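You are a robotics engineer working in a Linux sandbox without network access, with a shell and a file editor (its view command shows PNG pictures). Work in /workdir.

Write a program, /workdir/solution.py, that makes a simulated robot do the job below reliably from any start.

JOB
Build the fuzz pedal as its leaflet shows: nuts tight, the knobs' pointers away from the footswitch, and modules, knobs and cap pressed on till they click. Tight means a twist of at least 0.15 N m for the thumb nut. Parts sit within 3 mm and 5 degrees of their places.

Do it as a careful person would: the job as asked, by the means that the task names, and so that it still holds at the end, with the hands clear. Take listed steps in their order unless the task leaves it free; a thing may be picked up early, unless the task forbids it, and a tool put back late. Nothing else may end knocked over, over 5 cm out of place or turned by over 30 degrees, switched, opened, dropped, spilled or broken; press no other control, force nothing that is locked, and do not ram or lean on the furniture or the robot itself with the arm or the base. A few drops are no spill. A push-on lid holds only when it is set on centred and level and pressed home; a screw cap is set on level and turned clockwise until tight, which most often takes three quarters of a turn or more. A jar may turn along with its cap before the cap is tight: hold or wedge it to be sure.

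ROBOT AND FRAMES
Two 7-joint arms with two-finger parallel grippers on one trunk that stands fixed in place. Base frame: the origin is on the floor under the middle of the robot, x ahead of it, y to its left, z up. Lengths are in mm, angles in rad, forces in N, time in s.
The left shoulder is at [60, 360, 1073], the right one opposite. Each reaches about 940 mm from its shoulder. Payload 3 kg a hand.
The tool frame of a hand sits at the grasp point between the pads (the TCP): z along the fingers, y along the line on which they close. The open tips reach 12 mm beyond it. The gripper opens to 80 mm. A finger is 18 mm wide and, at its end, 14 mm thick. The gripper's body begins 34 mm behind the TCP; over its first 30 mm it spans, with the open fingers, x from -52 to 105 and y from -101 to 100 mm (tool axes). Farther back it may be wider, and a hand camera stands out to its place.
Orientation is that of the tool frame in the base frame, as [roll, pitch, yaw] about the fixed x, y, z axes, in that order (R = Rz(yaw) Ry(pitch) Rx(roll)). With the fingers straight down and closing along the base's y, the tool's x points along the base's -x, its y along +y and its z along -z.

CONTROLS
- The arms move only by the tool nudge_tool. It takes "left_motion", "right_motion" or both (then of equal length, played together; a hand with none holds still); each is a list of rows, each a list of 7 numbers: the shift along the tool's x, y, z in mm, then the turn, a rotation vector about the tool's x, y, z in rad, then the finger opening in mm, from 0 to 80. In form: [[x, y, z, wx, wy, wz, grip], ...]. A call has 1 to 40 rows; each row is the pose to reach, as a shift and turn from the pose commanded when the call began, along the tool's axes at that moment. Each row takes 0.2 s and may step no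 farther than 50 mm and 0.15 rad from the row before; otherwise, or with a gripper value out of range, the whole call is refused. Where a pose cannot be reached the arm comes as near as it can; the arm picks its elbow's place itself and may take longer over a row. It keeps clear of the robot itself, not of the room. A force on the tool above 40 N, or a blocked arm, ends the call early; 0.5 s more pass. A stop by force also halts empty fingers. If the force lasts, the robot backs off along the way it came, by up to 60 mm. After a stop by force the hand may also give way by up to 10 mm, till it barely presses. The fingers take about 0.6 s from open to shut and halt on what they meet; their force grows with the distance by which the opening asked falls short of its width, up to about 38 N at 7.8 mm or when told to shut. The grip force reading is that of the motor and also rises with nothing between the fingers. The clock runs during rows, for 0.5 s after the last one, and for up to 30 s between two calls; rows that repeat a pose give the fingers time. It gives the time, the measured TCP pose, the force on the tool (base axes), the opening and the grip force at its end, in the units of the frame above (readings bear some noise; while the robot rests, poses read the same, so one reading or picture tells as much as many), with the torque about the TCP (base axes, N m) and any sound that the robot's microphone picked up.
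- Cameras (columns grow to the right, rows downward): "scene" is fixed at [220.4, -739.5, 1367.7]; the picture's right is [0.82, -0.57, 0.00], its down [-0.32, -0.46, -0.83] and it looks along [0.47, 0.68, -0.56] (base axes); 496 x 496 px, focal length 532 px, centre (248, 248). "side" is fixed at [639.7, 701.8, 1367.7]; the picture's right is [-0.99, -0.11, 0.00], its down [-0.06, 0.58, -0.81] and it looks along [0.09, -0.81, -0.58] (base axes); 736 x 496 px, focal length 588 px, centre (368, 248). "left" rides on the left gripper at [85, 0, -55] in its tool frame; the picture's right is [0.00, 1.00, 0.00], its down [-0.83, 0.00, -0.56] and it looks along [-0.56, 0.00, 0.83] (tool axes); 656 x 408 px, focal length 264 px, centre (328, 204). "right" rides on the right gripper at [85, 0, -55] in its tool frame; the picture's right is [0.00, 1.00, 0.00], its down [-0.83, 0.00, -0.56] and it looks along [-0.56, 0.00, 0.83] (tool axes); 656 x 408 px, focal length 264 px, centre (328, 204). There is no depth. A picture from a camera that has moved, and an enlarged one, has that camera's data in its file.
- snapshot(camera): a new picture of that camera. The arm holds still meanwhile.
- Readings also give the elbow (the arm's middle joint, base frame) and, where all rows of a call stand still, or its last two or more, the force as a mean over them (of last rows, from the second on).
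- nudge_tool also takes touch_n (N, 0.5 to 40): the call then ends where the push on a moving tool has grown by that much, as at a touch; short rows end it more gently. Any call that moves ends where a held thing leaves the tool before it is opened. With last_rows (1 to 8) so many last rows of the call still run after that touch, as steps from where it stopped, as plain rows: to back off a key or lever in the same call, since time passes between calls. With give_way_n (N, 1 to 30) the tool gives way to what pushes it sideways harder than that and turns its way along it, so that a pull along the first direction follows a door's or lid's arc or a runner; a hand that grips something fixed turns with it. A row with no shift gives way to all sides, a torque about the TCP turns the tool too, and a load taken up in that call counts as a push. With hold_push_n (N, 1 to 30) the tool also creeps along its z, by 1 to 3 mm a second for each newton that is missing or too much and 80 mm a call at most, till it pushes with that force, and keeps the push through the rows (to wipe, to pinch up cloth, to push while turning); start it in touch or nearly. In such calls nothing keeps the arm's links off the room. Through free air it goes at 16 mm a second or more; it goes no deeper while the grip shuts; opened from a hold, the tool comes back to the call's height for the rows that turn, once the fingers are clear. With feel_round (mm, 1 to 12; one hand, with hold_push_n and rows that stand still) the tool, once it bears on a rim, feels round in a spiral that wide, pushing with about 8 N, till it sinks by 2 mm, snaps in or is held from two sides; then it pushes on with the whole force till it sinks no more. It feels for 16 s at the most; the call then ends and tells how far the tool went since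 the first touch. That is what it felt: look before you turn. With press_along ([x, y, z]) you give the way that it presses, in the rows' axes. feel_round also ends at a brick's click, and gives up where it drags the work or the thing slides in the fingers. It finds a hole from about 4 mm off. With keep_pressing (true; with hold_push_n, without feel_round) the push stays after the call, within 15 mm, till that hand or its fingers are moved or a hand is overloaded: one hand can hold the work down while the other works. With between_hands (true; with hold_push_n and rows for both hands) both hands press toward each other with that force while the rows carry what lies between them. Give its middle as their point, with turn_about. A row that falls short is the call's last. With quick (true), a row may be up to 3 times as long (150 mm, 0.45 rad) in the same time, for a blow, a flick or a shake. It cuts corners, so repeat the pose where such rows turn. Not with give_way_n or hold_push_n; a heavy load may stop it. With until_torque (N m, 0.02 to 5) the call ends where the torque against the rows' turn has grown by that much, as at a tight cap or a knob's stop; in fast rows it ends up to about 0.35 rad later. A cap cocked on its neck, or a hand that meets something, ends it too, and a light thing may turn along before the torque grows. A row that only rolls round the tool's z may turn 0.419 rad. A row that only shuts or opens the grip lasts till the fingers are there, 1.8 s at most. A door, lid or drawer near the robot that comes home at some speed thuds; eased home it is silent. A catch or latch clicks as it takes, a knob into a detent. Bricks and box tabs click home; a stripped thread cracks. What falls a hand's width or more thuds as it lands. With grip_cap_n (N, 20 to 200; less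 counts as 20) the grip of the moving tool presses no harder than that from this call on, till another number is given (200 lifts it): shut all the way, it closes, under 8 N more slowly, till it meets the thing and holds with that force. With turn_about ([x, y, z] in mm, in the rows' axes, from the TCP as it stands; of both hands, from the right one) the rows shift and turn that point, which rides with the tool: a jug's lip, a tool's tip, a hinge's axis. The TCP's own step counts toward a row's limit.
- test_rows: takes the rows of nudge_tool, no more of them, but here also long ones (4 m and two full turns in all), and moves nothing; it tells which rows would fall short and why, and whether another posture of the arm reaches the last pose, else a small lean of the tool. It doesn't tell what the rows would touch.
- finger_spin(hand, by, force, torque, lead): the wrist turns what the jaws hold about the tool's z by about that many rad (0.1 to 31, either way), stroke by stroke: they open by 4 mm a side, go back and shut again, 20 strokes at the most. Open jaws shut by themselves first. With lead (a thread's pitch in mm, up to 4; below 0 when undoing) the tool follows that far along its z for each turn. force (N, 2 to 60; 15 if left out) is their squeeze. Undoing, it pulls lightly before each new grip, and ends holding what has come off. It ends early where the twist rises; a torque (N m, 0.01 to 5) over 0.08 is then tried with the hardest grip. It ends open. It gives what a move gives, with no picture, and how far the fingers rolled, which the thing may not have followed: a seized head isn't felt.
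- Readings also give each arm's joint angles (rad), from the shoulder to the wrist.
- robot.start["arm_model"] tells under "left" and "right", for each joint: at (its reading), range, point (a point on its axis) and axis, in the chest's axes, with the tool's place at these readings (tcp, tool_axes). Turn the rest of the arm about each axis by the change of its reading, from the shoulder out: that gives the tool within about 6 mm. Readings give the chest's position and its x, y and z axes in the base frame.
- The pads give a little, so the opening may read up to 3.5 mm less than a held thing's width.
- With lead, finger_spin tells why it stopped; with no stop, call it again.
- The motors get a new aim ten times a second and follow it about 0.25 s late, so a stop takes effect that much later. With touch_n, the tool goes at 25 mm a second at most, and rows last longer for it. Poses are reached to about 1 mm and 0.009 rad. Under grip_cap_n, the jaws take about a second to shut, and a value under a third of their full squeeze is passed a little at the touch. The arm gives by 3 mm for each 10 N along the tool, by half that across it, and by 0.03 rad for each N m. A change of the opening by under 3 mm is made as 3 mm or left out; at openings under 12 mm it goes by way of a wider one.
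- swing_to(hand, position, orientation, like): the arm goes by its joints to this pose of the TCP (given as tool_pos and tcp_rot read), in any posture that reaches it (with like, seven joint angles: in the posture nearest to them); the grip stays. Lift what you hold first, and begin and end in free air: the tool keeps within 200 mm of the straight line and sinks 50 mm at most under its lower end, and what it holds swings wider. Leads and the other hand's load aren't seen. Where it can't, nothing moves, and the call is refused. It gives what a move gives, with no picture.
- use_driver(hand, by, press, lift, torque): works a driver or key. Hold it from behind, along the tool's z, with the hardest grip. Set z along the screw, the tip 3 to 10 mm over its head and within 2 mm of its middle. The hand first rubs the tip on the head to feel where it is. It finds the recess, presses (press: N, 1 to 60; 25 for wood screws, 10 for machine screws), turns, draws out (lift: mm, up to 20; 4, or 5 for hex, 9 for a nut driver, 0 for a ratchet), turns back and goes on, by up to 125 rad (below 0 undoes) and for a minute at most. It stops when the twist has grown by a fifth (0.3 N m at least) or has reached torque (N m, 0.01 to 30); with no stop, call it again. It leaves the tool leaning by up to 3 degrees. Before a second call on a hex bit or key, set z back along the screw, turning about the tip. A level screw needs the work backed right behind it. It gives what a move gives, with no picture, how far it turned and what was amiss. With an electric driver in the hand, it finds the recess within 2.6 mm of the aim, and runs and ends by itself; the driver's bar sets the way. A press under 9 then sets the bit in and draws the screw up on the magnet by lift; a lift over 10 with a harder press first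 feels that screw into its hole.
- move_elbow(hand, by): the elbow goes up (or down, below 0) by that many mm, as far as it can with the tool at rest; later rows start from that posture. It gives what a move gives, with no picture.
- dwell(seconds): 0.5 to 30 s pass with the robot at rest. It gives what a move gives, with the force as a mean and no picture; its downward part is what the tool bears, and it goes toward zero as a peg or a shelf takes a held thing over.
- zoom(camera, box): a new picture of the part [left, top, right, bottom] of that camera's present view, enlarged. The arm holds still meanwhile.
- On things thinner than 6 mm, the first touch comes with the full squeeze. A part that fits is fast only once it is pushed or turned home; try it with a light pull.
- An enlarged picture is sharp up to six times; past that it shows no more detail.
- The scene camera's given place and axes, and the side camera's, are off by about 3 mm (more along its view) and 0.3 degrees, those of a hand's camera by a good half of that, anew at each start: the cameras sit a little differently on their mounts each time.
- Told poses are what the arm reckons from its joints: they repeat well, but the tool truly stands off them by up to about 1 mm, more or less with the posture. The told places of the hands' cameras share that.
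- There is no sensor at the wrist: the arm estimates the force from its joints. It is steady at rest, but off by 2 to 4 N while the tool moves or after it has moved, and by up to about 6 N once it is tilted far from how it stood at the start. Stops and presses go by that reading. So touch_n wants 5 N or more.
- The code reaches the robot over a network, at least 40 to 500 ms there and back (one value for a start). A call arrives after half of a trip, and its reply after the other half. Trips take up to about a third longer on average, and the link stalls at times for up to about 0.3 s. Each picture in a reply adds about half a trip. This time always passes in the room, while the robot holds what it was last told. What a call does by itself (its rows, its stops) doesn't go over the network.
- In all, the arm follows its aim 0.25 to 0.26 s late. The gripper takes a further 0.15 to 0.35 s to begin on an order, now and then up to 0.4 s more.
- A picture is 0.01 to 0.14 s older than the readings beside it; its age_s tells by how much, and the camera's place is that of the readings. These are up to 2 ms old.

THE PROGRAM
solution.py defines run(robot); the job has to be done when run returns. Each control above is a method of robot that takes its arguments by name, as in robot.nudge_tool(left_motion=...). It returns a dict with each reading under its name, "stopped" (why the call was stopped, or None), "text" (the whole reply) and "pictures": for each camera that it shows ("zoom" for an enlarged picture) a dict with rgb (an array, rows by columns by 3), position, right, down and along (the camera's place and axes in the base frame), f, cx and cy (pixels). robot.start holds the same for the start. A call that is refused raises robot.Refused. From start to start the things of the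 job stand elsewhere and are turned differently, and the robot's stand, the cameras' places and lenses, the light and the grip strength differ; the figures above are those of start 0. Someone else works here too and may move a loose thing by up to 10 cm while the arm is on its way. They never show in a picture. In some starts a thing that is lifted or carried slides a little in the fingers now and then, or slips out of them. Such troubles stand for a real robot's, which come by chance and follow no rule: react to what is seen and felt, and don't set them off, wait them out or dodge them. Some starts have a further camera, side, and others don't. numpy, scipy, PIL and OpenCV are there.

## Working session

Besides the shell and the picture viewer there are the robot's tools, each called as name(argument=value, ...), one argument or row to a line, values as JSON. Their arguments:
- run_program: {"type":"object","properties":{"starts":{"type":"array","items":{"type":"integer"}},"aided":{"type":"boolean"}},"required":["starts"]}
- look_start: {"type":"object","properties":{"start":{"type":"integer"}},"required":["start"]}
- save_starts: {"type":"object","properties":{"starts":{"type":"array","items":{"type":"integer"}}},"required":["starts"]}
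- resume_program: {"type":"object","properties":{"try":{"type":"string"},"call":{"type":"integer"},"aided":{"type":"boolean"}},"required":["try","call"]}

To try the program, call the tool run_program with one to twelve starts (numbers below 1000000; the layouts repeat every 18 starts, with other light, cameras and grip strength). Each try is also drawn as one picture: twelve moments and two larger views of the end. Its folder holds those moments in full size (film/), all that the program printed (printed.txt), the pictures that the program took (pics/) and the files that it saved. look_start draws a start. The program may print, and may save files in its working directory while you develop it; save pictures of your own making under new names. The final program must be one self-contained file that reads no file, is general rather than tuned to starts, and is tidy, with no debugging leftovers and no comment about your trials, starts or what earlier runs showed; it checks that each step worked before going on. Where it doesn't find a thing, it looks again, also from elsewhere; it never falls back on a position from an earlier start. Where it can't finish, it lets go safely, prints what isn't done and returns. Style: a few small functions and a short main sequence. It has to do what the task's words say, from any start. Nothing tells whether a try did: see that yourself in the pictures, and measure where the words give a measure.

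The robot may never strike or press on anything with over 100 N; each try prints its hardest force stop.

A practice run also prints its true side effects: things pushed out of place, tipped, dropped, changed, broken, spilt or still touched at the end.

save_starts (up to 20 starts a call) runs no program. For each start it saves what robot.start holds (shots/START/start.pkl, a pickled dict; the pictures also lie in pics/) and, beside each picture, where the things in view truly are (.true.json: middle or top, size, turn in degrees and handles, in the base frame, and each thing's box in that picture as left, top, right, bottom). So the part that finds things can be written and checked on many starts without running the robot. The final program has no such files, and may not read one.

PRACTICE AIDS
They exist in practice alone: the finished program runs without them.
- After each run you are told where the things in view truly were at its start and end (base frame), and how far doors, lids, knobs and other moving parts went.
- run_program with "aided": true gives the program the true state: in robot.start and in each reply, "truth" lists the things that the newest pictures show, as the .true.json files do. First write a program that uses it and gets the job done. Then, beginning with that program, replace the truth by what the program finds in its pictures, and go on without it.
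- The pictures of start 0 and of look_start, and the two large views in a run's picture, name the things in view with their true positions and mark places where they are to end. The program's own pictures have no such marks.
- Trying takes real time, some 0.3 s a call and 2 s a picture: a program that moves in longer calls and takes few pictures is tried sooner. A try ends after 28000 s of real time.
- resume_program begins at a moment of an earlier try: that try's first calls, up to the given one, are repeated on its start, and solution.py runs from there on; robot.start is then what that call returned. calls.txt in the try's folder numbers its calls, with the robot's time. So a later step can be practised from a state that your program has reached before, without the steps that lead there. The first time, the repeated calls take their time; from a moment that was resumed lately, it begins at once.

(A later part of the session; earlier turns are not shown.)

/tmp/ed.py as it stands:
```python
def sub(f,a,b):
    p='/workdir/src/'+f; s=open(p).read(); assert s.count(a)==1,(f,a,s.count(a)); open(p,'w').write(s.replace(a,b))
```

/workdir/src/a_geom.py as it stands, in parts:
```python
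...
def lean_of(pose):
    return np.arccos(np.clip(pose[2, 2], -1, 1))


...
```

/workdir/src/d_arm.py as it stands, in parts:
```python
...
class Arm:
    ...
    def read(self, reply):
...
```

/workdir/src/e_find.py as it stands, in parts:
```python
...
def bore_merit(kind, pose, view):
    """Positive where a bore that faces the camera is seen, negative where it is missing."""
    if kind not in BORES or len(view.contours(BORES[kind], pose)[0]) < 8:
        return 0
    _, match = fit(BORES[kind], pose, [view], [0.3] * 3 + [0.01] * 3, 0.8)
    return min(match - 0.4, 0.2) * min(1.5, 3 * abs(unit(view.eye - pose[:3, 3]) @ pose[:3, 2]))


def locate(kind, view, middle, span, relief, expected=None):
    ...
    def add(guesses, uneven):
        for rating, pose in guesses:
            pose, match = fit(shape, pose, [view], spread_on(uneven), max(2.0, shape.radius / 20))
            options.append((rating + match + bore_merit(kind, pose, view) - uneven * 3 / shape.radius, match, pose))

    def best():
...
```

```bash
cd /workdir; cat src/f_plan.py src/g_bench.py
```

```text
# ---------------------------------------------------------------- planning

Grasp = namedtuple("Grasp", "pose width cost tilt")
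Plan = namedtuple("Plan", "cost arm grasp goal final", defaults=[False])


def cheapest(plans):
    return min(plans, key=lambda plan: plan.cost, default=None)


def grips(point, angles, width, bites, most=-1, cost=0.0):
    """Ways to close on a point of a part, at angles to its x axis or (None) along its z axis.

    The fingertips pass the point by one of the bites; most is the tilt for which the pedal leaves room."""
    hands = [frame(point, (np.pi / 2, 0, 0)) if angle is None else hand_pose(point, np.radians(angle - 90))
             for angle in angles]
    return [(hand @ half, width, bites, most, cost + 0.1 * (most < 0)) for hand in hands for half in spins(2)]


ALL_ROUND = range(0, 180, 15)
MODULE_GRIPS = [grip for angle, width, most in ((90, 16, 0), (0, 12.1, -1), (None, 19, -1))
                for grip in grips((0, 0, 9.5), [angle], width, (1.5, 0, -1.5, -3), most)]
GRIPS = {"case": grips((-58.4, 0, 33), [0], 3.2, (6,), 0.3) + grips((-58.4, -32, 33), [0], 3.2, (6,), 0.3, 0.4),
         "battery": grips((-1, 0, 13), [90], 26.4, (2,), 0) + grips((0, 0, 13), [0], 48, (5,))
         + grips((-16, 0, 13), [90], 26.4, (3, 0), cost=0.5) + grips((13, 0, 13), [90], 26.4, (3, 0), cost=0.5),
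         "board": grips((*SWITCH, 15), [90], 18, (2,), 0.15) + grips((*SWITCH, 32), ALL_ROUND[::2], 12, (5,))
         + [grip for shaft in SHAFTS for grip in grips((*shaft, 29), ALL_ROUND[::2], 7.7, (7,))],
         "red": MODULE_GRIPS, "yellow": MODULE_GRIPS,
         "lid": grips((2, 0, 14), [0], 10, (7, 4), 0.3) + grips((2, 0, 14), [90], 40, (7, 4), 0.3, 0.1),
         "nut": grips((0, 0, 8.5), ALL_ROUND[::2], 24.2, (2.5, 1), 0) + grips((0, 0, 6), ALL_ROUND[::2], 24.2, (2, 1), cost=0.2),
         "knob": grips((0, 0, 8.25), ALL_ROUND, 18.8, (4, 0.5, -2), 0) + grips((0, 0, 8.25), [None], 16.5, (3, 0)),
         "cap": grips((0, 0, 6.6), ALL_ROUND, 24.1, (3, -0.5), 0)}
TILTS = (0, 0.15, -0.15, 0.3, -0.3, 0.42, -0.42, 0.55, -0.55)
STEEPEST = 0.85
# The lean from which a part rights itself when let go.
SAFE_LEAN = dict.fromkeys(["battery", "red", "yellow", "nut", "cap"], 0.31) | {"knob": 0.45}


def grasps(part, direct):
    """Poses of the hand on a part, in the part's frame."""
    for square, width, bites, most, cost in GRIPS[part.kind]:
        sides = [side for side in (square @ quarter for quarter in QUARTERS) if (part.pose @ side)[2, 2] < -0.4]
        for side, tilt, (rank, bite) in product(sides, TILTS, enumerate(bites)):
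            if abs(tilt) <= most or not direct:
                pose = side @ frame(turn=(0, tilt, 0)) @ frame((0, 0, bite - TIP))
                if not PALM.nears(apply(inverse(pose), part.shape.corners), 3):
                    yield Grasp(pose, width, cost + 0.15 * rank + 0.5 * abs(tilt), tilt)


def has_room(hand, gap, relief, margin=2):
    return (relief.clearance(apply(hand, finger_points(gap)), margin) > 0.45 * margin
            and relief.clearance(apply(hand, PALM.filling), 3 * margin) > 3)


def opening_for(part, grasp):
    return grasp.width + (PLAY / 2 if part.wedged else PLAY)


def picks(bench, part, relief, direct=False):
    """The ways to take a part up from where it lies."""
    pose = relief.settle(part)
    for grasp, arm in product(grasps(part, direct), bench.arms):
        hand = pose @ grasp.pose
        effort = arm.effort(hand)
        if effort < 1.2 and has_room(hand, opening_for(part, grasp), relief, 0 if part.wedged else 2):
            change = 0.1 * min(angle_between(arm.pose, hand), 1) if arm is bench.active else 0.15
            tight = not has_room(hand, grasp.width + (PLAY if part.wedged else 16), relief)
            yield Plan(effort + grasp.cost + change + 0.3 * tight, arm, grasp, None)


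def plan_direct(bench, part, seat):
    """The best way to bring a part to a pose with a single grasp, if there is one."""
    found, relief = [], bench.relief(part)
    for plan, twin in product(picks(bench, part, relief, True), part.twins):
        hand = seat @ twin @ plan.grasp.pose
        effort = plan.arm.effort(hand)
        if effort < 0.8 and relief.clearance(apply(hand, PALM.filling), 6) > 2:
            swing = abs(plan.arm.wrist_turn(hand) - plan.arm.wrist_turn(part.pose @ plan.grasp.pose))
            found.append(plan._replace(cost=plan.cost + effort + 0.03 * swing, goal=seat @ twin, final=True))
    return cheapest(found)


def toppled(grasp):
    """The turn of a part that is tipped onto its next side, with the hand's camera going over the top."""
    return inverse(grasp.pose @ frame(turn=(0, np.pi / 2 - grasp.tilt, 0)))


def stand_ups(bench, part, relief):
    """The picks after which a part can be stood upright, or laid on its side if it is upside down.

    Each has the part's new turn as its goal."""
    for plan in picks(bench, part, relief):
        for goal in [toppled(plan.grasp)] if part.inverted else part.ends:
            hand = goal @ plan.grasp.pose
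            lean = np.linalg.norm(tilt_of(hand)) - STEEPEST
            if lean < SAFE_LEAN.get(part.kind, 0) and (lean < -0.2 or hand[2, 0] > 0):
                yield plan._replace(cost=plan.cost + 3 * max(0, lean), goal=goal)


def is_ready(bench, part, relief):
    """Whether a part can be taken just as it has to be held over each of its places in the pedal."""
    plans = [plan for plan in picks(bench, part, relief, True) if plan.cost < 0.6]
    return all(any(plan.arm.effort(seat.pose @ twin @ plan.grasp.pose) < 0.7 for plan, twin in product(plans, part.twins))
               for seat in bench.reserved if seat.kind == part.kind)


def can_stand_up(bench, part, relief):
    return any(stand_ups(bench, part, relief))


def free_spots(bench, part, arm, relief):
    """Places on the bare mat with room for a part and the fingers round it, the handiest first."""
    grid = np.stack(np.meshgrid(np.arange(-150, 151, 15), np.arange(-345, 346, 15), 0), axis=-1).reshape(-1, 3)
    spots = apply(bench.mat.pose, grid)
    spots = spots[relief.under(spots, int(min(part.shape.radius + 16, 40))) < spots[:, 2] + 1]
    stretch = np.linalg.norm((spots - arm.shoulder)[:, :2], axis=1)
    return spots[np.argsort(np.linalg.norm(spots - part.middle, axis=1) + 3 * (stretch - 700).clip(0))]


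def let_down(shape, pose, grasp):
    """A part as near to a resting pose as the hand can put it."""
    tilt, ground = tilt_of(pose @ grasp), apply(pose, shape.corners)[:, 2].min()
    leaning = turned(pose, unit(tilt) * min(0, STEEPEST - np.linalg.norm(tilt)))
    return resting(shape, leaning, np.r_[apply(pose, shape.middle)[:2], ground])


def landings(bench, part, plan, relief, count):
    """The plan with its goal on each of the handiest free spots, in every turn that the hand can reach."""
    arm, grasp = plan.arm, plan.grasp.pose
    turn = arm.wrist_turn(part.pose @ grasp)
    for spot in free_spots(bench, part, arm, relief)[:count]:
        goals = [resting(part.shape, spin @ plan.goal, spot) for spin in spins(12)]
        for goal in sorted(goals, key=lambda goal: abs(arm.wrist_turn(goal @ grasp) - turn)):
            hand = let_down(part.shape, goal, grasp) @ grasp
            if (arm.effort(hand) < 1.2 and np.abs(relief.under(apply(goal, part.shape.filling), 6) - spot[2]).max() < 1
                    and has_room(hand, plan.grasp.width + PLAY, relief)):
                yield plan._replace(goal=goal)


def find_room(bench, part, plans, suits):
    """One of the plans with a free spot for its goal, where the part then lies so that it suits."""
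    relief = bench.relief(part, also=bench.reserved)
    for (count, stride), plan in product(((25, 1), (200, 11)), sorted(plans, key=lambda plan: plan.cost)[:6]):
        for landing in islice(landings(bench, part, plan, relief, count), 0, 30 * stride, stride):
            if suits(bench, part.at(landing.goal), relief):
                return landing
    return None


def plan_aside(bench, part):
    """The best way to put a part on a free spot: ready to be mounted or, failing that, ready to be stood up."""
    relief = bench.relief(part)
    shifts = (plan._replace(goal=squared(part.pose)) for plan in picks(bench, part, relief))
    return (find_room(bench, part, stand_ups(bench, part, relief), can_stand_up if part.inverted else is_ready)
            or find_room(bench, part, shifts, can_stand_up))


def finished_pedal(pose):
    parts = [Part(kind, pose @ level(place)) for kind, seat in SEATS.items() for place in seat.places]
    return [Part("case", pose), *parts]


def route_to(case, goal):
    """Copies of the case along its way to a goal."""
    turn = turn_of(inverse(case.pose) @ goal)
    return [Part("case", shifted(case.pose @ frame(turn=share * turn), share * (goal - case.pose)[:3, 3]))
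            for share in np.linspace(0.1, 1, 7)]


def in_the_way(bench, route):
    swept = Relief(bench.mat, route)
    return [part for part in bench.loose()
            if swept.under(apply(part.pose, part.shape.filling), 8).max() > bench.mat.pose[2, 3] + 20]


def plan_route(bench, goals):
    """The way of the case to that one of the goals for which there is the least to clear."""
    routes = [route_to(bench.first("case"), goal) for goal in goals]
    return min(routes, key=lambda route: sum(part.shape.radius + 20 for part in in_the_way(bench, route)))


def to_clear(bench, route):
    """The parts in the way of the case, and those that the pedal would hem in at its end."""
    pedal, parts = finished_pedal(route[-1].pose), in_the_way(bench, route)
    for part in bench.loose():
        if part not in parts and np.linalg.norm(part.middle - pedal[0].middle) < 200:
            relief = Relief(bench.mat, pedal + [other for other in bench.loose() if other is not part])
            if not any(plan.cost < 1.1 for plan in stand_ups(bench, part, relief)):
                parts.append(part)
    return parts


# ---------------------------------------------------------------- moving things

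class Bench:
    """The two arms and what is known of the things on the table."""

    def __init__(self, robot):
        self.arms, self.refused = [Arm(robot, "left"), Arm(robot, "right")], robot.Refused
        self.mat, self.parts, self.reserved, self.active = None, [], [], None
        self.known, self.misses, self.way_back, self.home, self.unchecked = False, [], None, None, None

    def first(self, kind):
        return required(next((part for part in self.parts if part.kind == kind), None), f"no {kind} is in sight")

    def loose(self):
        return [part for part in self.parts if not part.mounted]

    def pedal(self):
        return [part for part in self.parts if part.mounted]

    def outside(self):
        """The member by which the pedal is best seen."""
        return next((part for part in self.pedal() if part.kind == "lid"), self.first("case"))

    def relief(self, without=None, also=()):
        return Relief(self.mat, [part for part in [*self.parts, *also] if part is not without])

    def update(self, part, pose):
        """Notes a new pose of a part; the members of the pedal go together."""
        change = pose @ inverse(part.pose)
        for member in self.parts:
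            if member is part or member.mounted and part.mounted:
                member.pose = change @ member.pose

    def note_shut(self):
        """From now on the lid stands for the whole outside of the pedal."""
        self.first("lid").shape = SHAPES["shut case"]
        for member in self.pedal():
            member.covered = member.kind != "lid"

    def close_up(self, arm, part, margin, points=None):
        """A picture round a part or some points, with all other parts as things that may hide it."""
        view = arm.close_up(apply(part.pose, part.shape.corners) if points is None else points, margin)
        view.screens += [(other.shape, other.pose) for other in self.parts if other is not part and not other.covered]
        return view

    def overview(self, arm):
        """A sharp picture of the hand's half of the table from straight above."""
        arm.rise(900)
        arm.opening = 80.0
        arm.withdraw(hand_pose((640, 240 * arm.side, 1060), np.pi, (0, -0.6, 0)))
        if self.mat is None:
            arm.calibrate()
        whole = arm.picture()
        boxes = [(left, top, left + 246, top + 153) for top in (27, 180) for left in (82, 328)]
        tiles = [arm.picture(box) for box in boxes]
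        evened = [tile.rgb * (whole.rgb[top:bottom, left:right].mean(axis=(0, 1)) / tile.rgb.mean(axis=(0, 1)))
                  for tile, (left, top, right, bottom) in zip(tiles, boxes)]
        rgb = np.vstack([np.hstack(evened[:2]), np.hstack(evened[2:])]).clip(0, 255).astype(np.uint8)
        view = View(rgb, tiles[0].f, tiles[0].centre, whole.pose, arm.grey, whole.screens)
        arm.grey = view.grey = mat_grey(view)
        return view

    def survey(self):
        """Finds the pedal and all loose parts anew."""
        views = [self.overview(arm) for arm in sorted(self.arms, key=lambda arm: arm is not self.active)]
        self.active, self.mat = None, self.mat or find_mat(views)
        self.parts = self.pedal()
        if self.parts:
            pedal = self.outside()
            view = min(views, key=lambda view: abs(view.eye[1] - pedal.middle[1]))
            self.update(pedal, track(pedal, view))
        for kind in dict.fromkeys(KIT):
            missing = KIT.count(kind) - sum(part.kind == kind for part in self.parts)
            if missing:
                found = find_parts(kind, missing, views, self.mat, self.parts, self.misses)
                self.parts += [part for _, part in found[:missing]]
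        self.first("case").mounted = self.known = True

    def engage(self, arm):
        """Makes room for one arm by drawing the other back."""
        if arm is not self.active:
            next(other for other in self.arms if other is not arm).park()
            self.active = arm

    def travel(self, arm, goal):
        """Goes up, across and down to a pose, no higher than the things on the way call for."""
        self.engage(arm)
        points = [PALM.filling, finger_points(max(arm.opening, arm.gap))]
        points = np.vstack(points + ([apply(arm.hold, arm.held.shape.filling)] if arm.held else []))
        relief = self.relief(arm.held)
        needed = max(pose[2, 3] + 8 - relief.clearance(apply(pose, points), 8)
                     for pose in [arm.pose] + arm.path(arm.pose, goal, 10))
        arm.rise(needed)
        arm.go(shifted(goal, max(0, needed - goal[2, 3]) * UP))

    def see_pedal(self, arm, member=None, points=None):
        """Measures where the pedal stands, from the whole of it or from one member of it round some points."""
        seen = member or self.outside()
        view = self.close_up(arm, seen, 20, points)
        self.update(seen, refind(seen, view, PEDAL_SPREAD))
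        return view

    def look(self, arm, part):
        """Finds a part near where it was, from the hand's present place; gives the picture."""
        if part.mounted:
            return self.see_pedal(arm)
        view = self.close_up(arm, part, 12)
        rating, match, pose = locate(part.kind, view, part.middle, 12, self.relief(part), part.pose)
        if rating < 1.0 or match < 0.45:
            self.misses.append(part)
            raise Trouble(f"the {part.kind} is not where it was")
        twins = spun([pose], *TWINS.get(part.kind, [UPRIGHT]))
        part.pose = min(twins, key=lambda twin: angle_between(twin, part.pose))
        return view

    def approach(self, part, planner):
        """Brings a hand over a part and plans anew with what it sees there; gives the plan and the picture."""
        plan = required(planner() or cheapest(picks(self, part, Relief(self.mat, []))), f"the {part.kind} is out of reach")
        if plan.arm.elbow_drift > 0.9:
            plan.arm.park()
        for _ in range(4):
            arm = plan.arm
            arm.opening = opening_for(part, plan.grasp)
            self.travel(arm, shifted(part.pose @ plan.grasp.pose, 65 * UP))
            view, plan = self.look(arm, part), planner()
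            if not plan or plan.arm is arm and angle_between(arm.pose, part.pose @ plan.grasp.pose) < 0.5:
                return plan, view
        raise Trouble(f"no steady way to take the {part.kind}")

    def take(self, part, planner):
        """Grips a part; gives the plan that goes with the grip, or None where there is no way."""
        plan, high = self.approach(part, planner)
        if not plan:
            return None
        arm, grasp = plan.arm, plan.grasp
        arm.opening = opening_for(part, grasp)
        self.travel(arm, shifted(part.pose @ grasp.pose, 45 * UP))
        arm.go(shifted(part.pose @ grasp.pose, 20 * UP), 8, touch_n=10)
        spread = PEDAL_SPREAD if part.mounted else spread_on(is_uneven(part.shape, part.pose, self.relief(part)))
        pose, match = fit(part.shape, part.pose, [high, self.close_up(arm, part, 6)], spread, 1.5)
        required(match > 0.3, f"the {part.kind} is not where it was")
        self.update(part, pose)
        arm.go(shifted(part.pose @ grasp.pose, 12 * UP), 4, touch_n=8)
        arm.go(part.pose @ grasp.pose, 3, touch_n=8)
        arm.grip(0)
        arm.clicked = False
        required(-4 < arm.gap - grasp.width < 2, f"the fingers missed the {part.kind}")
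        if not part.mounted:
            arm.held, arm.hold, self.way_back = part, inverse(arm.pose) @ part.pose, plan._replace(goal=part.pose)
        return plan

    def put_down(self, plan):
        """Sets the held part down where the plan has its goal."""
        arm, part = plan.arm, plan.arm.held
        hand = let_down(part.shape, plan.goal, inverse(arm.hold)) @ inverse(arm.hold)
        self.travel(arm, shifted(hand, 12 * UP))
        arm.go(shifted(hand, 10 * UP))
        if arm.move(shifted(hand, 3 * UP), 3, touch_n=9):
            arm.move(shifted(hand, -3 * UP), 1, touch_n=7)
        arm.release()
        part.pose, part.wedged = plan.goal, False

    def move_aside(self, part):
        """Puts a part on a free spot, if there is a way; gives whether there was."""
        plan = plan_aside(self, part) and self.take(part, lambda: plan_aside(self, part))
        if plan:
            self.put_down(plan)
        return bool(plan)

    def let_go(self):
        """Puts back what is still held and opens the fingers."""
        self.known, arm = False, self.active
        with suppress(Trouble, self.refused):
            if arm and arm.held:
                arm.grip(0)
                if arm.gap > 3 and not arm.held.mounted:
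                    self.put_down(self.way_back)
        with suppress(Trouble, self.refused):
            if arm and not arm.opening:
                arm.release()
```

```bash
cd /workdir; cat src/h_job.py; sed -n 168,182p src/b_parts.py; cat t_survey.py; cat hooks.py; cat exp.py; cat lib.py; cat /tmp/ed.py
```

```text
# ---------------------------------------------------------------- the job

def slide_pedal(bench, goal):
    """Slides the pedal over the mat till its case has the given pose."""
    case, member = bench.first("case"), bench.outside()
    goal = goal @ inverse(case.pose) @ member.pose
    plan = required(bench.take(member, lambda: plan_direct(bench, member, goal)), "no way to take hold of the pedal")
    bench.home = case.pose if bench.home is None else bench.home
    plan.arm.go(shifted(goal, (member.pose - goal)[2, 3] * UP) @ plan.grasp.pose, 6, touch_n=25)
    bench.update(member, goal)
    plan.arm.release(rise=55)
    bench.see_pedal(plan.arm)


def shift_pedal(bench, goals):
    """Clears a way and slides the pedal to one of the goals."""
    route = plan_route(bench, goals)
    bench.reserved = route + finished_pedal(route[-1].pose)
    for part in to_clear(bench, route):
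        bench.move_aside(part)
    slide_pedal(bench, route[-1].pose)


def draw_pedal_near(bench):
    """Brings the pedal to where both hands reach all of it from above, unless it stands there."""
    place = bench.first("case").pose[:3, 3]
    goals = [level((x, y, place[2])) for x in (690, 675) for y in (0, 12, -12, 24, -24)]
    if min(np.linalg.norm(goal[:3, 3] - place) for goal in goals) > 20:
        shift_pedal(bench, goals)
    bench.reserved = finished_pedal(bench.first("case").pose)


def set_free(bench, part):
    """Moves away what hems a part in, a loose thing or the pedal; failing that, the fingers do with less room."""
    case = bench.first("case")
    beside = bench.relief(part).under(part.middle) < case.pose[2, 3] + 4
    if any(picks(bench, part, Relief(bench.mat, bench.pedal()))):
        gaps = {other: np.linalg.norm(other.middle - part.middle) - other.shape.radius for other in bench.loose()}
        bench.reserved.append(Part("case", level(part.middle)))
        if any(bench.move_aside(other) for other in sorted(gaps, key=gaps.get) if other is not part and gaps[other] < 70):
            return
    elif beside and any(picks(bench, part, Relief(bench.mat, []))):
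        away = 60 * unit((case.middle - part.middle) * (1, 1, 0))
        shift_pedal(bench, [shifted(case.pose, apply(frame(turn=turn * UP), away)) for turn in (0, 0.5, -0.5)])
        return
    required(not part.wedged, f"no way to take the {part.kind}")
    part.wedged = True


def fetch(bench, kind, place):
    """Takes up a part for a place in the pedal, after standing it up or moving it into the open if need be."""
    def direct(part):
        return plan_direct(bench, part, bench.first("case").pose @ level(place))

    parts = required([part for part in bench.loose() if part.kind == kind], f"no {kind} is in sight")
    part = min(parts, key=lambda part: getattr(direct(part), "cost", np.inf))
    for _ in range(6):
        draw_pedal_near(bench)
        plan = bench.take(part, lambda: direct(part) or plan_aside(bench, part))
        if not plan:
            set_free(bench, part)
        elif plan.final:
            return part, plan
        else:
            bench.put_down(plan)
    raise Trouble(f"the {kind} cannot be taken as it has to be held")


def insert(bench, arm, seat):
    """Lowers the held part into a seat, which is its pose in the pedal, till it bears there."""
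    part, case = arm.held, bench.first("case")
    owner, _, entry, bears, _ = SEATS[part.kind]

    def hand(height):
        return shifted(case.pose @ seat @ inverse(arm.hold), height * UP)

    def is_in():
        return arm.pose[2, 3] < hand(bears + 2.5)[2, 3]

    high = max(entry + 14, 50 - apply(seat, part.shape.corners)[:, 2].min())
    arm.see_held()
    for _ in range(4):
        bench.travel(arm, hand(high))
        arm.see_held()
        bench.see_pedal(arm)
        arm.go(hand(high), 8)
        arm.go(hand(entry + 9), 4, touch_n=8)
        arm.see_held()
        bench.see_pedal(arm, bench.first(owner), apply(case.pose @ seat, 1.2 * part.shape.corners))
        if arm.move(hand(entry + 2), 2, touch_n=8):
            arm.move(hand(-3), 0.7, touch_n=6)
        if not is_in():
            arm.feel()
        if is_in():
            return
    raise Trouble(f"the {part.kind} does not go into its place")


def turn_over(bench, part, plan):
    """Lays down a module that proved to be upside down, noting which end belongs up."""
    part.twins = [twin for twin in MODULE_TWINS if twin[2, 2] * part.pose[2, 2] < 0]
    plan.arm.rise(plan.arm.pose[2, 3] + 12)
    plan.arm.see_held()
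    landing = find_room(bench, part, [plan._replace(goal=toppled(plan.grasp))], can_stand_up)
    bench.put_down(required(landing, f"no room to turn the {part.kind} over"))


def tighten(bench, arm):
    """Runs the held nut down its stud till it lies on the lid and resists a slow twist too."""
    arm.held.mounted = True
    for _ in range(18):
        if arm.screw(min(4.8, arm.roll_range[1] - 0.8 - arm.roll), 0.4) and arm.screw(0.7, 0.05):
            with suppress(Trouble):
                arm.see_held()
            if arm.held.pose[2, 3] < bench.first("lid").pose[2, 3] + 5:
                return
    raise Stuck("a nut does not get tight")


def put_in(bench, kind, place):
    """Puts a part in its place in the pedal and makes it fast; gives the part and how it was held."""
    fixing = SEATS[kind].fixing
    for _ in range(3):
        part, plan = fetch(bench, kind, place)
        arm, seat = plan.arm, inverse(bench.first("case").pose) @ plan.goal
        insert(bench, arm, seat)
        if fixing == "thread":
            tighten(bench, arm)
        if fixing != "snap" or arm.press(PUSHES[:2] if len(part.ends) > 1 else PUSHES):
            arm.release(4, rise=45)
            part.pose, part.mounted = bench.first("case").pose @ seat, True
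            return part, plan
        required(kind in SOCKETS, f"the {kind} does not click")
        turn_over(bench, part, plan)
    raise Trouble(f"the {kind} does not click")


def seen_in_place(bench, part, plan, height=45):
    """The pose in which a mounted part is seen from above."""
    bench.travel(plan.arm, shifted(part.pose @ plan.grasp.pose, height * UP))
    bench.see_pedal(plan.arm, None if part.kind == "knob" else bench.first("case"))
    return refind(part, bench.close_up(plan.arm, part, 8), [2, 2, 2, 0.03, 0.03, 0.08])


def aim(bench, knob, plan):
    """Twists a knob on its shaft till it is seen to point away from the footswitch."""
    for _ in range(4):
        seen = seen_in_place(bench, knob, plan)
        twist = yaw_of(knob.pose @ inverse(seen))
        if abs(twist) < 0.03:
            return
        plan.arm.go(turned(knob.pose @ plan.grasp.pose, -twist * UP), 4, touch_n=8)
        plan.arm.grip(0)
        plan.arm.go(turned(plan.arm.pose, twist * UP))
        plan.arm.release(4, rise=45)
    required(abs(twist) < 0.07, "a knob does not point the right way")


def check_seat(bench, part, plan):
    """Makes sure that a part that is only laid in sits in its place."""
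    for height in (45, 80):
        with suppress(Trouble):
            seen = part.at(seen_in_place(bench, part, plan, height))
            if np.linalg.norm(seen.middle - part.middle) < 2.8 and angle_between(seen.pose, part.pose) < 0.06:
                return
    part.mounted, bench.unchecked = False, None
    raise Trouble(f"the {part.kind} does not sit in its place")


def mount(bench, kind, place):
    """Mounts a part and looks it over; after trouble in the looking, only that is done again."""
    bench.unchecked = bench.unchecked or put_in(bench, kind, place)
    if kind == "knob":
        aim(bench, *bench.unchecked)
    elif not SEATS[kind].fixing:
        check_seat(bench, *bench.unchecked)
    if kind == "lid":
        bench.note_shut()
    bench.unchecked = None


def attempt(bench, step, *details):
    """Does a step. After trouble it lets go, looks over the whole table again and starts the step anew."""
    for left in reversed(range(6)):
        try:
            if not bench.known:
                bench.survey()
            return step(bench, *details)
        except (Trouble, bench.refused) as trouble:
            if not left:
                raise Stuck(trouble) from trouble
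            bench.let_go()


def run(robot):
    bench = Bench(robot)
    to_mount = [(kind, place) for kind, seat in SEATS.items() for place in seat.places]
    try:
        attempt(bench, draw_pedal_near)
        while to_mount:
            attempt(bench, mount, *to_mount[0])
            to_mount.pop(0)
        attempt(bench, slide_pedal, bench.home)
    except Stuck as reason:
        bench.let_go()
        print(f"Stopped: {reason}. Not done:", ", ".join(kind for kind, _ in to_mount) or "putting the pedal back")
    for arm in bench.arms:
        with suppress(Trouble, bench.refused):
            arm.park()
    def under(self, points, margin=0):
        """The greatest height within the margin around each point."""
        if margin not in self.grown:
            disc = cv2.getStructuringElement(cv2.MORPH_ELLIPSE, (margin | 1, margin | 1))
            self.grown[margin] = cv2.dilate(self.heights, disc)
        cells = self.cells(points)
        return self.grown[margin][cells[..., 1], cells[..., 0]]

    def clearance(self, points, margin):
        return (points[..., 2] - self.under(points, margin)).min(axis=-1)

    def support(self, shape, pose):
        """The pose tipped and lowered till the shape rests on the relief."""
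        centre, points = apply(pose, shape.middle), apply(pose, shape.filling)
        x, y, _ = (points - centre).T
exec(open('/workdir/fitdev.py').read()); exec(open('/workdir/src/e_find.py').read())
import time
for n in map(int,sys.argv[1:]):
    t0=time.time(); views=stitched(n); T=truth(n)
    mat=find_mat(views); known=[]; line=f'L{n} mat {mat.pose[:3,3].round(0)}'
    for kind in dict.fromkeys(KIT):
        k=KIT.count(kind); got=find_parts(kind,k,views,mat,known); line+=' '+kind[:4]
        for r,p in got[:k]:
            known.append(p); mid=p.middle; ts=[t for t in T if t['kind']==kind]; line+=f' {r:.2f}'
            if not ts: continue
            t=min(ts,key=lambda t:np.linalg.norm(mid-t['centre'])); e=np.linalg.norm((mid-t['centre'])[:2]); dy=(np.degrees(yaw_of(p.pose))-t['yaw']-90+180)%360-180
            ln=np.degrees(lean_of(p.pose))
            if e>6 or abs(ln-t['tilt'])>3 or (kind in('case','lid','board','battery','knob') and abs(dy)>10 and t['tilt']<45): line+=f" BAD(e{e:.0f} dy{dy:.0f} lean{ln:.0f}/{t['tilt']})"
        if len(got)<k: line+=' MISSING'
        line+=f' [{got[k][0]:.2f}]' if len(got)>k else ''
    print(line,f'{time.time()-t0:.0f}s',flush=True)
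    pickle.dump((mat.pose,[(p.kind,p.pose) for p in known]),open(f'v/found{n}.pkl','wb'))
    sheet('v/a.png',[draw(v,[(p.shape,p.pose) for p in known+[mat]],1) for v in views],1)
# development only: logging, overlays, checkpoints
import os,traceback
from PIL import Image
np.set_printoptions(precision=2, suppress=True, linewidth=200)
CALLS=[0]; MADE=[0]; LIMIT=[int(open("/workdir/limit.txt").read())]; NOW=[0.0]; PIC=[0]; LAST={}; T0=time.time(); TAG=[str(os.getpid())+'-'+str(int(T0)%100000)]
class Spy:
    def __init__(s,r): s.r=r; s.start=r.start; s.Refused=r.Refused
    def __getattr__(s,n):
        f=getattr(s.r,n)
        def g(**k):
            CALLS[0]+=1; MADE[0]+=1
            if MADE[0]>LIMIT[0]: raise SystemExit('call limit')
            try: out=f(**k)
            except s.Refused as e: say('REFUSED',e); raise
            NOW[0]=out.get('time_s',NOW[0]); LAST['r']=out
            if out.get('truth'): LAST['t']=out['truth']
            return out
        return g
def ptxt(p): return f'{p[:3,3]} yaw {np.degrees(yaw_of(p)):.1f} lean {np.degrees(lean_of(p)):.1f}'
def extra(text): return ' | '.join(l for l in text.split('\n') if l and not l.startswith(('time_s','left_','right_','chest','stops so far','left joints allow','right joints allow'))).replace('the force on the tool changed by as much as was asked','TOUCH').replace("; the commanded pose now lies on the row's line, as far along as the tool got",'').replace('; the commanded pose is now the measured one','')[:300]
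def say(*a): print(f'[{CALLS[0]} {NOW[0]:.0f}s]',*a,file=open('log.txt','a'))
def F(s): return np.array(LAST['r'][s.name+'_wrist_force'])
_play=Arm.play
def play(s,poses,**k):
    _play(s,poses,**k); g=poses[-1]
    say('   ',s.name[0],len(poses),s.pose[:3,3],'e',s.pose[:3,3]-g[:3,3],(turn_of(s.pose@inverse(g))*1000).round(),'F',F(s),'g',round(s.opening,1),s.gap,k or '',extra(LAST['r'].get('text','')),'q',np.array(LAST['r'][s.name+'_joint angles']).round(1)[[0,1,2,4,5,6]] if len(poses)>8 and not k else '')
Arm.play=play
_screw=Arm.screw
def screw(s,a,st):
    q=s.roll; r=_screw(s,a,st); say('  screw',f'{a:.2f} {st} q {q:.2f}>{s.roll:.2f}',s.pose[:3,3],'F',F(s),'T',LAST['r'][s.name+'_ft_torque'][2],s.gap,extra(LAST['r'].get('text',''))); return r
Arm.screw=screw
_feel=Arm.feel
def feel(s):
    p=s.pose[:3,3]; _feel(s); say('  FEEL',s.pose[:3,3]-p,'F',F(s),extra(LAST['r'].get('text','')))
Arm.feel=feel
def sname(shape): return next(n for n,x in SHAPES.items() if x is shape) if shape is not FINGER else 'FINGER'
def dump(what,part,view,args):
    pickle.dump(dict(what=what,call=CALLS[0],kind=part.kind,shape=sname(part.shape),pose=part.pose,args=args,jpg=cv2.imencode('.jpg',view.rgb,[1,96])[1],f=view.f,centre=view.centre,cam=view.pose,grey=view.grey,screens=[(sname(a),b) for a,b in view.screens],truth=LAST['r'].get('truth')),open('fits.pkl','ab'))
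_best_fit=best_fit
def best_fit(*a):
    INNER[0]+=1
    try: return _best_fit(*a)
    finally: INNER[0]-=1
def overlay(view,shape,pose,k=1.0):
    im=cv2.resize(view.rgb,None,fx=k,fy=k,interpolation=cv2.INTER_CUBIC)
    _,px,n,sharp=view.contours(shape,pose,4/view.scale(apply(pose,shape.middle)))
    for p,s in zip(px,sharp): cv2.circle(im,tuple(int(round(x)) for x in ((p+0.5)*k-0.5)*16),12,(0,255,255) if s else (255,0,255),-1,cv2.LINE_AA,4)
    return im
KINDS={'nine volt battery':'battery','circuit board':'board','pedal lid':'lid','red clipping module':'red','yellow clipping module':'yellow','thumb nut':'nut','pedal knob':'knob','footswitch cap':'cap','pedal board':'mat','pedal case':'case'}
def versus(name,shape,out):
    mid=apply(out,shape.middle); ts=[t for t in LAST['r'].get('truth') or [] if KINDS.get(t['name'])==name.replace('shut case','lid')]
    if not ts: return ''
    t=min(ts,key=lambda t:np.linalg.norm(mid-t['centre'])); return f"| T {np.round(mid-t['centre'],1)} yaw {(t['yaw']+270)%360-180:.0f} tilt {t['tilt']}"
_fit=fit; INNER=[0]; MATCH={}
def note(what,shape,pose,view,out,m):
    if view.rgb.shape[1]<=656:
        name=next((n for n,s in SHAPES.items() if s is shape),'fingers'); PIC[0]+=1; os.makedirs('o',exist_ok=True)
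        Image.fromarray(overlay(view,shape,out)).save(f'o/{CALLS[0]:04d}_{name}.jpg',quality=85)
        say(' ',what,name,m,ptxt(out),'d',apply(out,shape.middle)-apply(pose,shape.middle),np.degrees(turn_of(out@inverse(pose))).round(1),versus(name,shape,out))
def fit(shape,pose,views,*a,**k):
    out,m=_fit(shape,pose,views,*a,**k); MATCH[out.tobytes()]=m
    if not INNER[0] and isinstance(shape,Shape): note('fit',shape,pose,views[-1],out,f'm {m:.2f}')
    return out,m
_refind=refind
def refind(part,view,*a):
    INNER[0]+=1; MATCH.clear(); dump('refind',part,view,a)
    try: out=_refind(part,view,*a)
    except Trouble: note('REFIND FAILED',part.shape,part.pose,view,part.pose,f'best {max(MATCH.values()):.2f}'); raise
    finally: INNER[0]-=1
    note('refind',part.shape,part.pose,view,out,f'm {MATCH[out.tobytes()]:.2f}/{len(MATCH)}'); return out
_locate=locate
def locate(kind,view,middle,span,relief,expected=None):
    INNER[0]+=1; MATCH.clear(); r,m,out=_locate(kind,view,middle,span,relief,expected); INNER[0]-=1
    if expected is not None: dump('look',Part(kind,expected),view,(cv2.imencode('.png',((relief.heights-700)*20).clip(0,60000).astype(np.uint16))[1],out))
    note('locate',SHAPES[kind],shifted(out,middle-apply(out,SHAPES[kind].middle)),view,out,f'r {r:.2f} m {m:.2f} z {out[:3,2].round(1)}'); return r,m,out
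_survey=Bench.survey
def survey(s,*a,**k):
    _survey(s,*a,**k); say('SURVEY mat',ptxt(s.mat.pose))
    for p in s.parts: say('  ',p.kind,p.middle,f'yaw {np.degrees(yaw_of(p.pose)):.1f} lean {np.degrees(lean_of(p.pose)):.1f}',p.mounted or '')
Bench.survey=survey
_take=Bench.take
def take(s,part,planner):
    say('TAKE',part.kind,part.middle); p=_take(s,part,planner)
    if not p: say('NO WAY'); return p
    say('TOOK',p.arm.name,f'w {p.grasp.width} cost {p.cost:.2f} tilt {np.linalg.norm(tilt_of(p.arm.pose)):.2f}',p.final and 'final' or 'aside '+ptxt(p.goal)); return p
Bench.take=take
_let_go=Bench.let_go
def let_go(s):
    e=sys.exc_info()[1]; msg=f'TROUBLE {e} '+'>'.join(f.name for f in traceback.extract_tb(e.__traceback__) if f.filename!='<string>'); say(msg); print(CALLS[0],msg); _let_go(s)
Bench.let_go=let_go
_insert=insert
def insert(b,arm,seat):
    _insert(b,arm,seat); say('INSERTED',arm.held.kind,ptxt(inverse(b.first('case').pose@seat)@arm.held.pose))
_attempt=attempt
def attempt(b,step,*d):
    if b.known: checkpoint(b,step.__name__+(d[0] if d and isinstance(d[0],str) else ''))
    return _attempt(b,step,*d)
class Pk(pickle.Pickler):
    def persistent_id(s,o):
        if isinstance(o,Shape): return ('shape',next(n for n,x in SHAPES.items() if x is o))
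        if isinstance(o,Spy): return ('robot',)
        if isinstance(o,type) and o.__name__ in('Bench','Arm','Part','Plan','Grasp','Refused'): return ('class',o.__name__)
def checkpoint(b,tag):
    os.makedirs('/workdir/cp',exist_ok=True); Pk(open(f'/workdir/cp/{tag}_{CALLS[0]}_{NOW[0]:.1f}.pkl','wb')).dump((CALLS[0],b)); say('CHECKPOINT',tag,f'real {time.time()-T0:.0f}s')
def restore(robot):
    t=robot.start.get('time_s',0)
    if not t: return None
    here=np.array([robot.start[n+'_tool_pos'] for n in('left','right')])
    class Un(pickle.Unpickler):
        def persistent_load(s,i): return SHAPES[i[1]] if i[0]=='shape' else robot if i[0]=='robot' else robot.Refused if i[1]=='Refused' else globals()[i[1]]
    if os.path.exists('/workdir/force.txt'):
        n,b=Un(open(open('/workdir/force.txt').read().strip(),'rb')).load(); b.known=False; CALLS[0]=n
        for p in b.parts+b.reserved: p.wedged=False
        for a in b.arms: a.held=None; a.read(robot.start)
        return b
    for f in sorted([f for f in glob.glob('/workdir/cp/*.pkl') if -0.15<t-float(f.rsplit('_',1)[1][:-4])<6],key=os.path.getmtime)[::-1]:
        n,b=Un(open(f,'rb')).load()
        for p in b.parts+b.reserved: p.wedged=False
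        if np.abs(np.array([a.told[:3,3] for a in b.arms])-here).max()<1: CALLS[0]=n; NOW[0]=t; say('RESTORED',f); return b
_run=run
def run(robot):
    global Bench
    robot=Spy(robot); b=restore(robot)
    if b is not None:
        Bench=lambda r: b
        done=[p for p in b.parts if p.mounted]; base=inverse(b.first('case').pose); inner=attempt
        def skipping(b,step,*d):
            if step is draw_pedal_near and b.home is not None: return
            if step is mount and any(p.kind==d[0] and np.linalg.norm((base@p.pose)[:2,3]-d[1][:2])<5 for p in done): return
            return inner(b,step,*d)
        globals()['attempt']=skipping
    _run(robot); print(f'real {time.time()-T0:.0f}s')
if os.path.exists('/workdir/exp.py'): exec(open('/workdir/exp.py').read())
_near=draw_pedal_near; DONE=[]
def invert_all(b):
    for kind in ('nut','cap','knob'):
        part=min((p for p in b.loose() if p.kind==kind),key=lambda p:abs(p.middle[0]-680)+0.2*abs(abs(p.middle[1])-200))
        for _ in range(4):
            part.twins=[frame(2*part.shape.middle)@QUARTERS[2]]
            ok=b.move_aside(part); say('EXP moved',kind,ok,part.pose[2,2])
            if part.pose[2,2]<-.9 or not ok: break
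        part.twins=TWINS.get(kind,[UPRIGHT])
        for yaw,tilt in ((0,0),(1.5,-.42),(.5,.3)):
            arm=b.active; h=hand_pose(part.middle,arm.heading(part.middle)-0.85*arm.side+yaw*arm.side)@frame(turn=(0,tilt,0))
            b.travel(arm,shifted(h,75*UP)); b.look(arm,part)
def draw_pedal_near(b):
    _near(b)
    if not DONE: DONE.append(1); invert_all(b); b.known=False; b.survey()
import glob,pickle,sys,time
for _f in sorted(glob.glob('/workdir/src/[a-h]_*.py')): exec(compile(open(_f).read(),_f,'exec'))
np.set_printoptions(precision=2, suppress=True, linewidth=170)
def sub(f,a,b):
    p='/workdir/src/'+f; s=open(p).read(); assert s.count(a)==1,(f,a,s.count(a)); open(p,'w').write(s.replace(a,b))
```

```bash
cd /workdir; mv exp.py exp_invert.py; python - <<'E'
exec(open('/tmp/ed.py').read())
sub('e_find.py',"""            options.append((rating + match + bore_merit(kind, pose, view) - uneven * 3 / shape.radius, match, pose))
""","""            end = bore_merit(kind, pose, view) if thorough else -0.1 * (lean_of(pose) > 2)
            options.append((rating + match + end - uneven * 3 / shape.radius, match, pose))
""")
E
sed -n 128,140p src/b_parts.py; grep -n "RESTS = " -A6 src/b_parts.py | tail -12; (python t_survey.py 0 1 2 3 4 5 6 7 8 > o1.txt & python t_survey.py 9 10 11 12 13 14 15 16 17 > o2.txt; wait); cat o1.txt o2.txt
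```

```text
class Part:
    def __init__(self, kind, pose):
        self.kind, self.shape, self.pose, self.twins = kind, SHAPES[kind], pose, TWINS.get(kind, [UPRIGHT])
        self.mounted = self.covered = self.wedged = False

    def at(self, pose):
        moved = copy(self)
        moved.pose = pose
        return moved

    @property
    def ends(self):
110:MODULE_RESTS = spun(spins(12, 2), LYING, UPRIGHT, EDGEWAYS)
111-# The ways in which a part may lie on the table.
112:RESTS = {"case": spins(90), "lid": spins(90), "board": spins(72), "red": MODULE_RESTS, "yellow": MODULE_RESTS,
113-         "battery": spun(spins(48), UPRIGHT, EDGEWAYS) + spun(spins(12, 2), *QUARTERS[1::2]),
114-         "nut": spun(spins(3, 12), UPRIGHT, INVERTED) + spun(spins(24), LYING),
115-         "knob": [INVERTED] + spun(spins(24), UPRIGHT, *spun([LYING], *spins(3))),
116-         "cap": [UPRIGHT, INVERTED] + spun(spins(24), frame(turn=(0, np.radians(85), 0)))}
117-LEANS = [frame(turn=lean * spin[:3, 0]) for lean, count in ((0.25, 6), (0.5, 12), (0.75, 12)) for spin in spins(count)]
118-# The poses in which a part looks the same. A module does so upside down, but snaps in only one way up.
L0 mat [ 753. -116.  745.] case 2.24 [1.14] lid 2.12 boar 1.82 batt 2.24 BAD(e2 dy0 lean10/0) [0.95] nut 2.06 1.93 [1.31] red 2.15 yell 2.34 [1.52] cap 1.81 [1.26] knob 2.24 1.72 1.67 [1.46] 14s
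L1 mat [755. -62. 749.] case 2.21 [1.19] lid 2.20 boar 1.69 batt 2.02 [0.91] nut 2.16 2.04 [1.41] red 2.26 yell 2.36 cap 1.80 [1.55] knob 2.07 1.96 1.62 [1.33] 18s
L2 mat [753. -14. 748.] case 2.21 [1.19] lid 2.25 boar 1.80 batt 2.04 [1.70] nut 2.45 2.09 [1.38] red 2.16 yell 2.07 BAD(e1 dy-5 lean85/90) cap 1.89 [1.28] knob 1.99 BAD(e1 dy13 lean0/0) 1.84 1.72 [1.50] 17s
L3 mat [752.  35. 746.] case 2.09 [1.22] lid 2.17 boar 1.74 batt 1.84 nut 1.90 1.88 [1.46] red 2.17 yell 2.02 cap 1.70 [1.61] knob 2.04 1.86 1.54 [1.36] 15s
L4 mat [755.  35. 749.] case 2.15 [1.25] lid 2.23 boar 1.84 batt 2.13 [1.05] nut 2.02 1.95 [1.46] red 2.32 yell 2.25 cap 1.79 [1.37] knob 1.96 1.88 1.68 [1.09] 13s
L5 mat [754. -14. 750.] case 2.19 [1.21] lid 2.25 boar 1.71 batt 2.06 nut 2.12 2.12 [1.61] red 2.28 yell 2.23 cap 1.98 [1.62] knob 2.02 1.65 1.57 [1.11] 14s
L6 mat [750. -16. 747.] case 2.18 [1.22] lid 2.21 boar 1.72 batt 2.04 [0.90] nut 2.10 2.02 [1.36] red 2.36 yell 2.06 cap 1.99 [1.59] knob 2.02 1.64 1.61 [1.41] 14s
L7 mat [752.  86. 748.] case 2.17 lid 2.14 [1.10] boar 1.87 batt 2.13 nut 1.85 1.82 [1.53] red 2.29 yell 2.30 cap 1.67 [1.17] knob 1.93 1.78 1.59 [1.48] 12s
L8 mat [752.  83. 748.] case 2.14 [1.18] lid 2.18 boar 1.79 batt 2.20 nut 1.86 1.84 [1.48] red 2.33 yell 2.26 cap 1.65 [1.60] knob 2.04 1.90 1.92 [1.12] 14s
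L9 mat [752. -65. 747.] case 2.20 [1.22] lid 2.17 boar 1.75 batt 2.12 [0.94] nut 2.00 1.97 [1.43] red 2.32 yell 2.21 cap 1.87 [1.16] knob 1.72 1.47 1.37 BAD(e467 dy-146 lean90/0) [1.35] 18s
L10 mat [ 753. -117.  748.] case 2.17 [1.14] lid 2.18 boar 1.74 batt 2.10 [1.68] nut 1.92 BAD(e6 dy-93 lean0/0) 1.86 [1.35] red 2.31 BAD(e7 dy179 lean90/90) yell 2.16 [1.50] cap 1.69 [1.18] knob 1.87 1.80 1.40 [1.45] 16s
L11 mat [753.  35. 749.] case 2.19 [1.37] lid 2.22 boar 1.85 batt 2.10 [1.12] nut 1.95 1.85 [1.41] red 2.28 yell 2.06 cap 1.96 [1.60] knob 1.90 1.83 1.71 [1.05] 17s
L12 mat [753. -64. 750.] case 2.19 [1.21] lid 2.25 boar 1.80 batt 2.05 [1.01] nut 1.97 1.97 [1.34] red 2.31 yell 2.28 cap 1.97 [1.25] knob 2.09 2.08 2.00 [1.16] 14s
L13 mat [752. -15. 746.] case 2.17 [1.14] lid 2.07 boar 1.84 batt 2.00 nut 1.97 1.82 [1.41] red 2.34 yell 2.36 cap 1.90 [1.57] knob 2.20 BAD(e6 dy14 lean0/0) 1.74 1.35 [1.55] 15s
L14 mat [753.  36. 751.] case 2.15 [1.23] lid 2.19 boar 1.83 batt 2.11 [1.01] nut 2.00 1.93 [1.31] red 2.32 yell 2.08 cap 1.97 [1.53] knob 2.07 2.01 1.58 [1.44] 14s
L15 mat [753.  86. 747.] case 2.16 [1.22] lid 2.11 boar 1.87 batt 2.08 nut 2.01 2.00 [1.45] red 2.22 yell 2.25 cap 2.00 [1.59] knob 2.03 1.95 1.78 [1.15] 17s
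L16 mat [754. -68. 748.] case 2.22 [1.22] lid 2.27 boar 1.73 batt 2.02 nut 2.26 1.96 [1.54] red 2.15 yell 2.20 cap 1.89 [1.62] knob 2.00 1.76 1.61 [1.39] 13s
L17 mat [755.  37. 748.] case 2.20 [1.17] lid 2.17 boar 1.87 batt 2.13 nut 2.07 1.96 [1.41] red 2.17 yell 2.29 cap 1.68 [1.62] knob 1.81 1.74 1.63 [1.35] 17s
```

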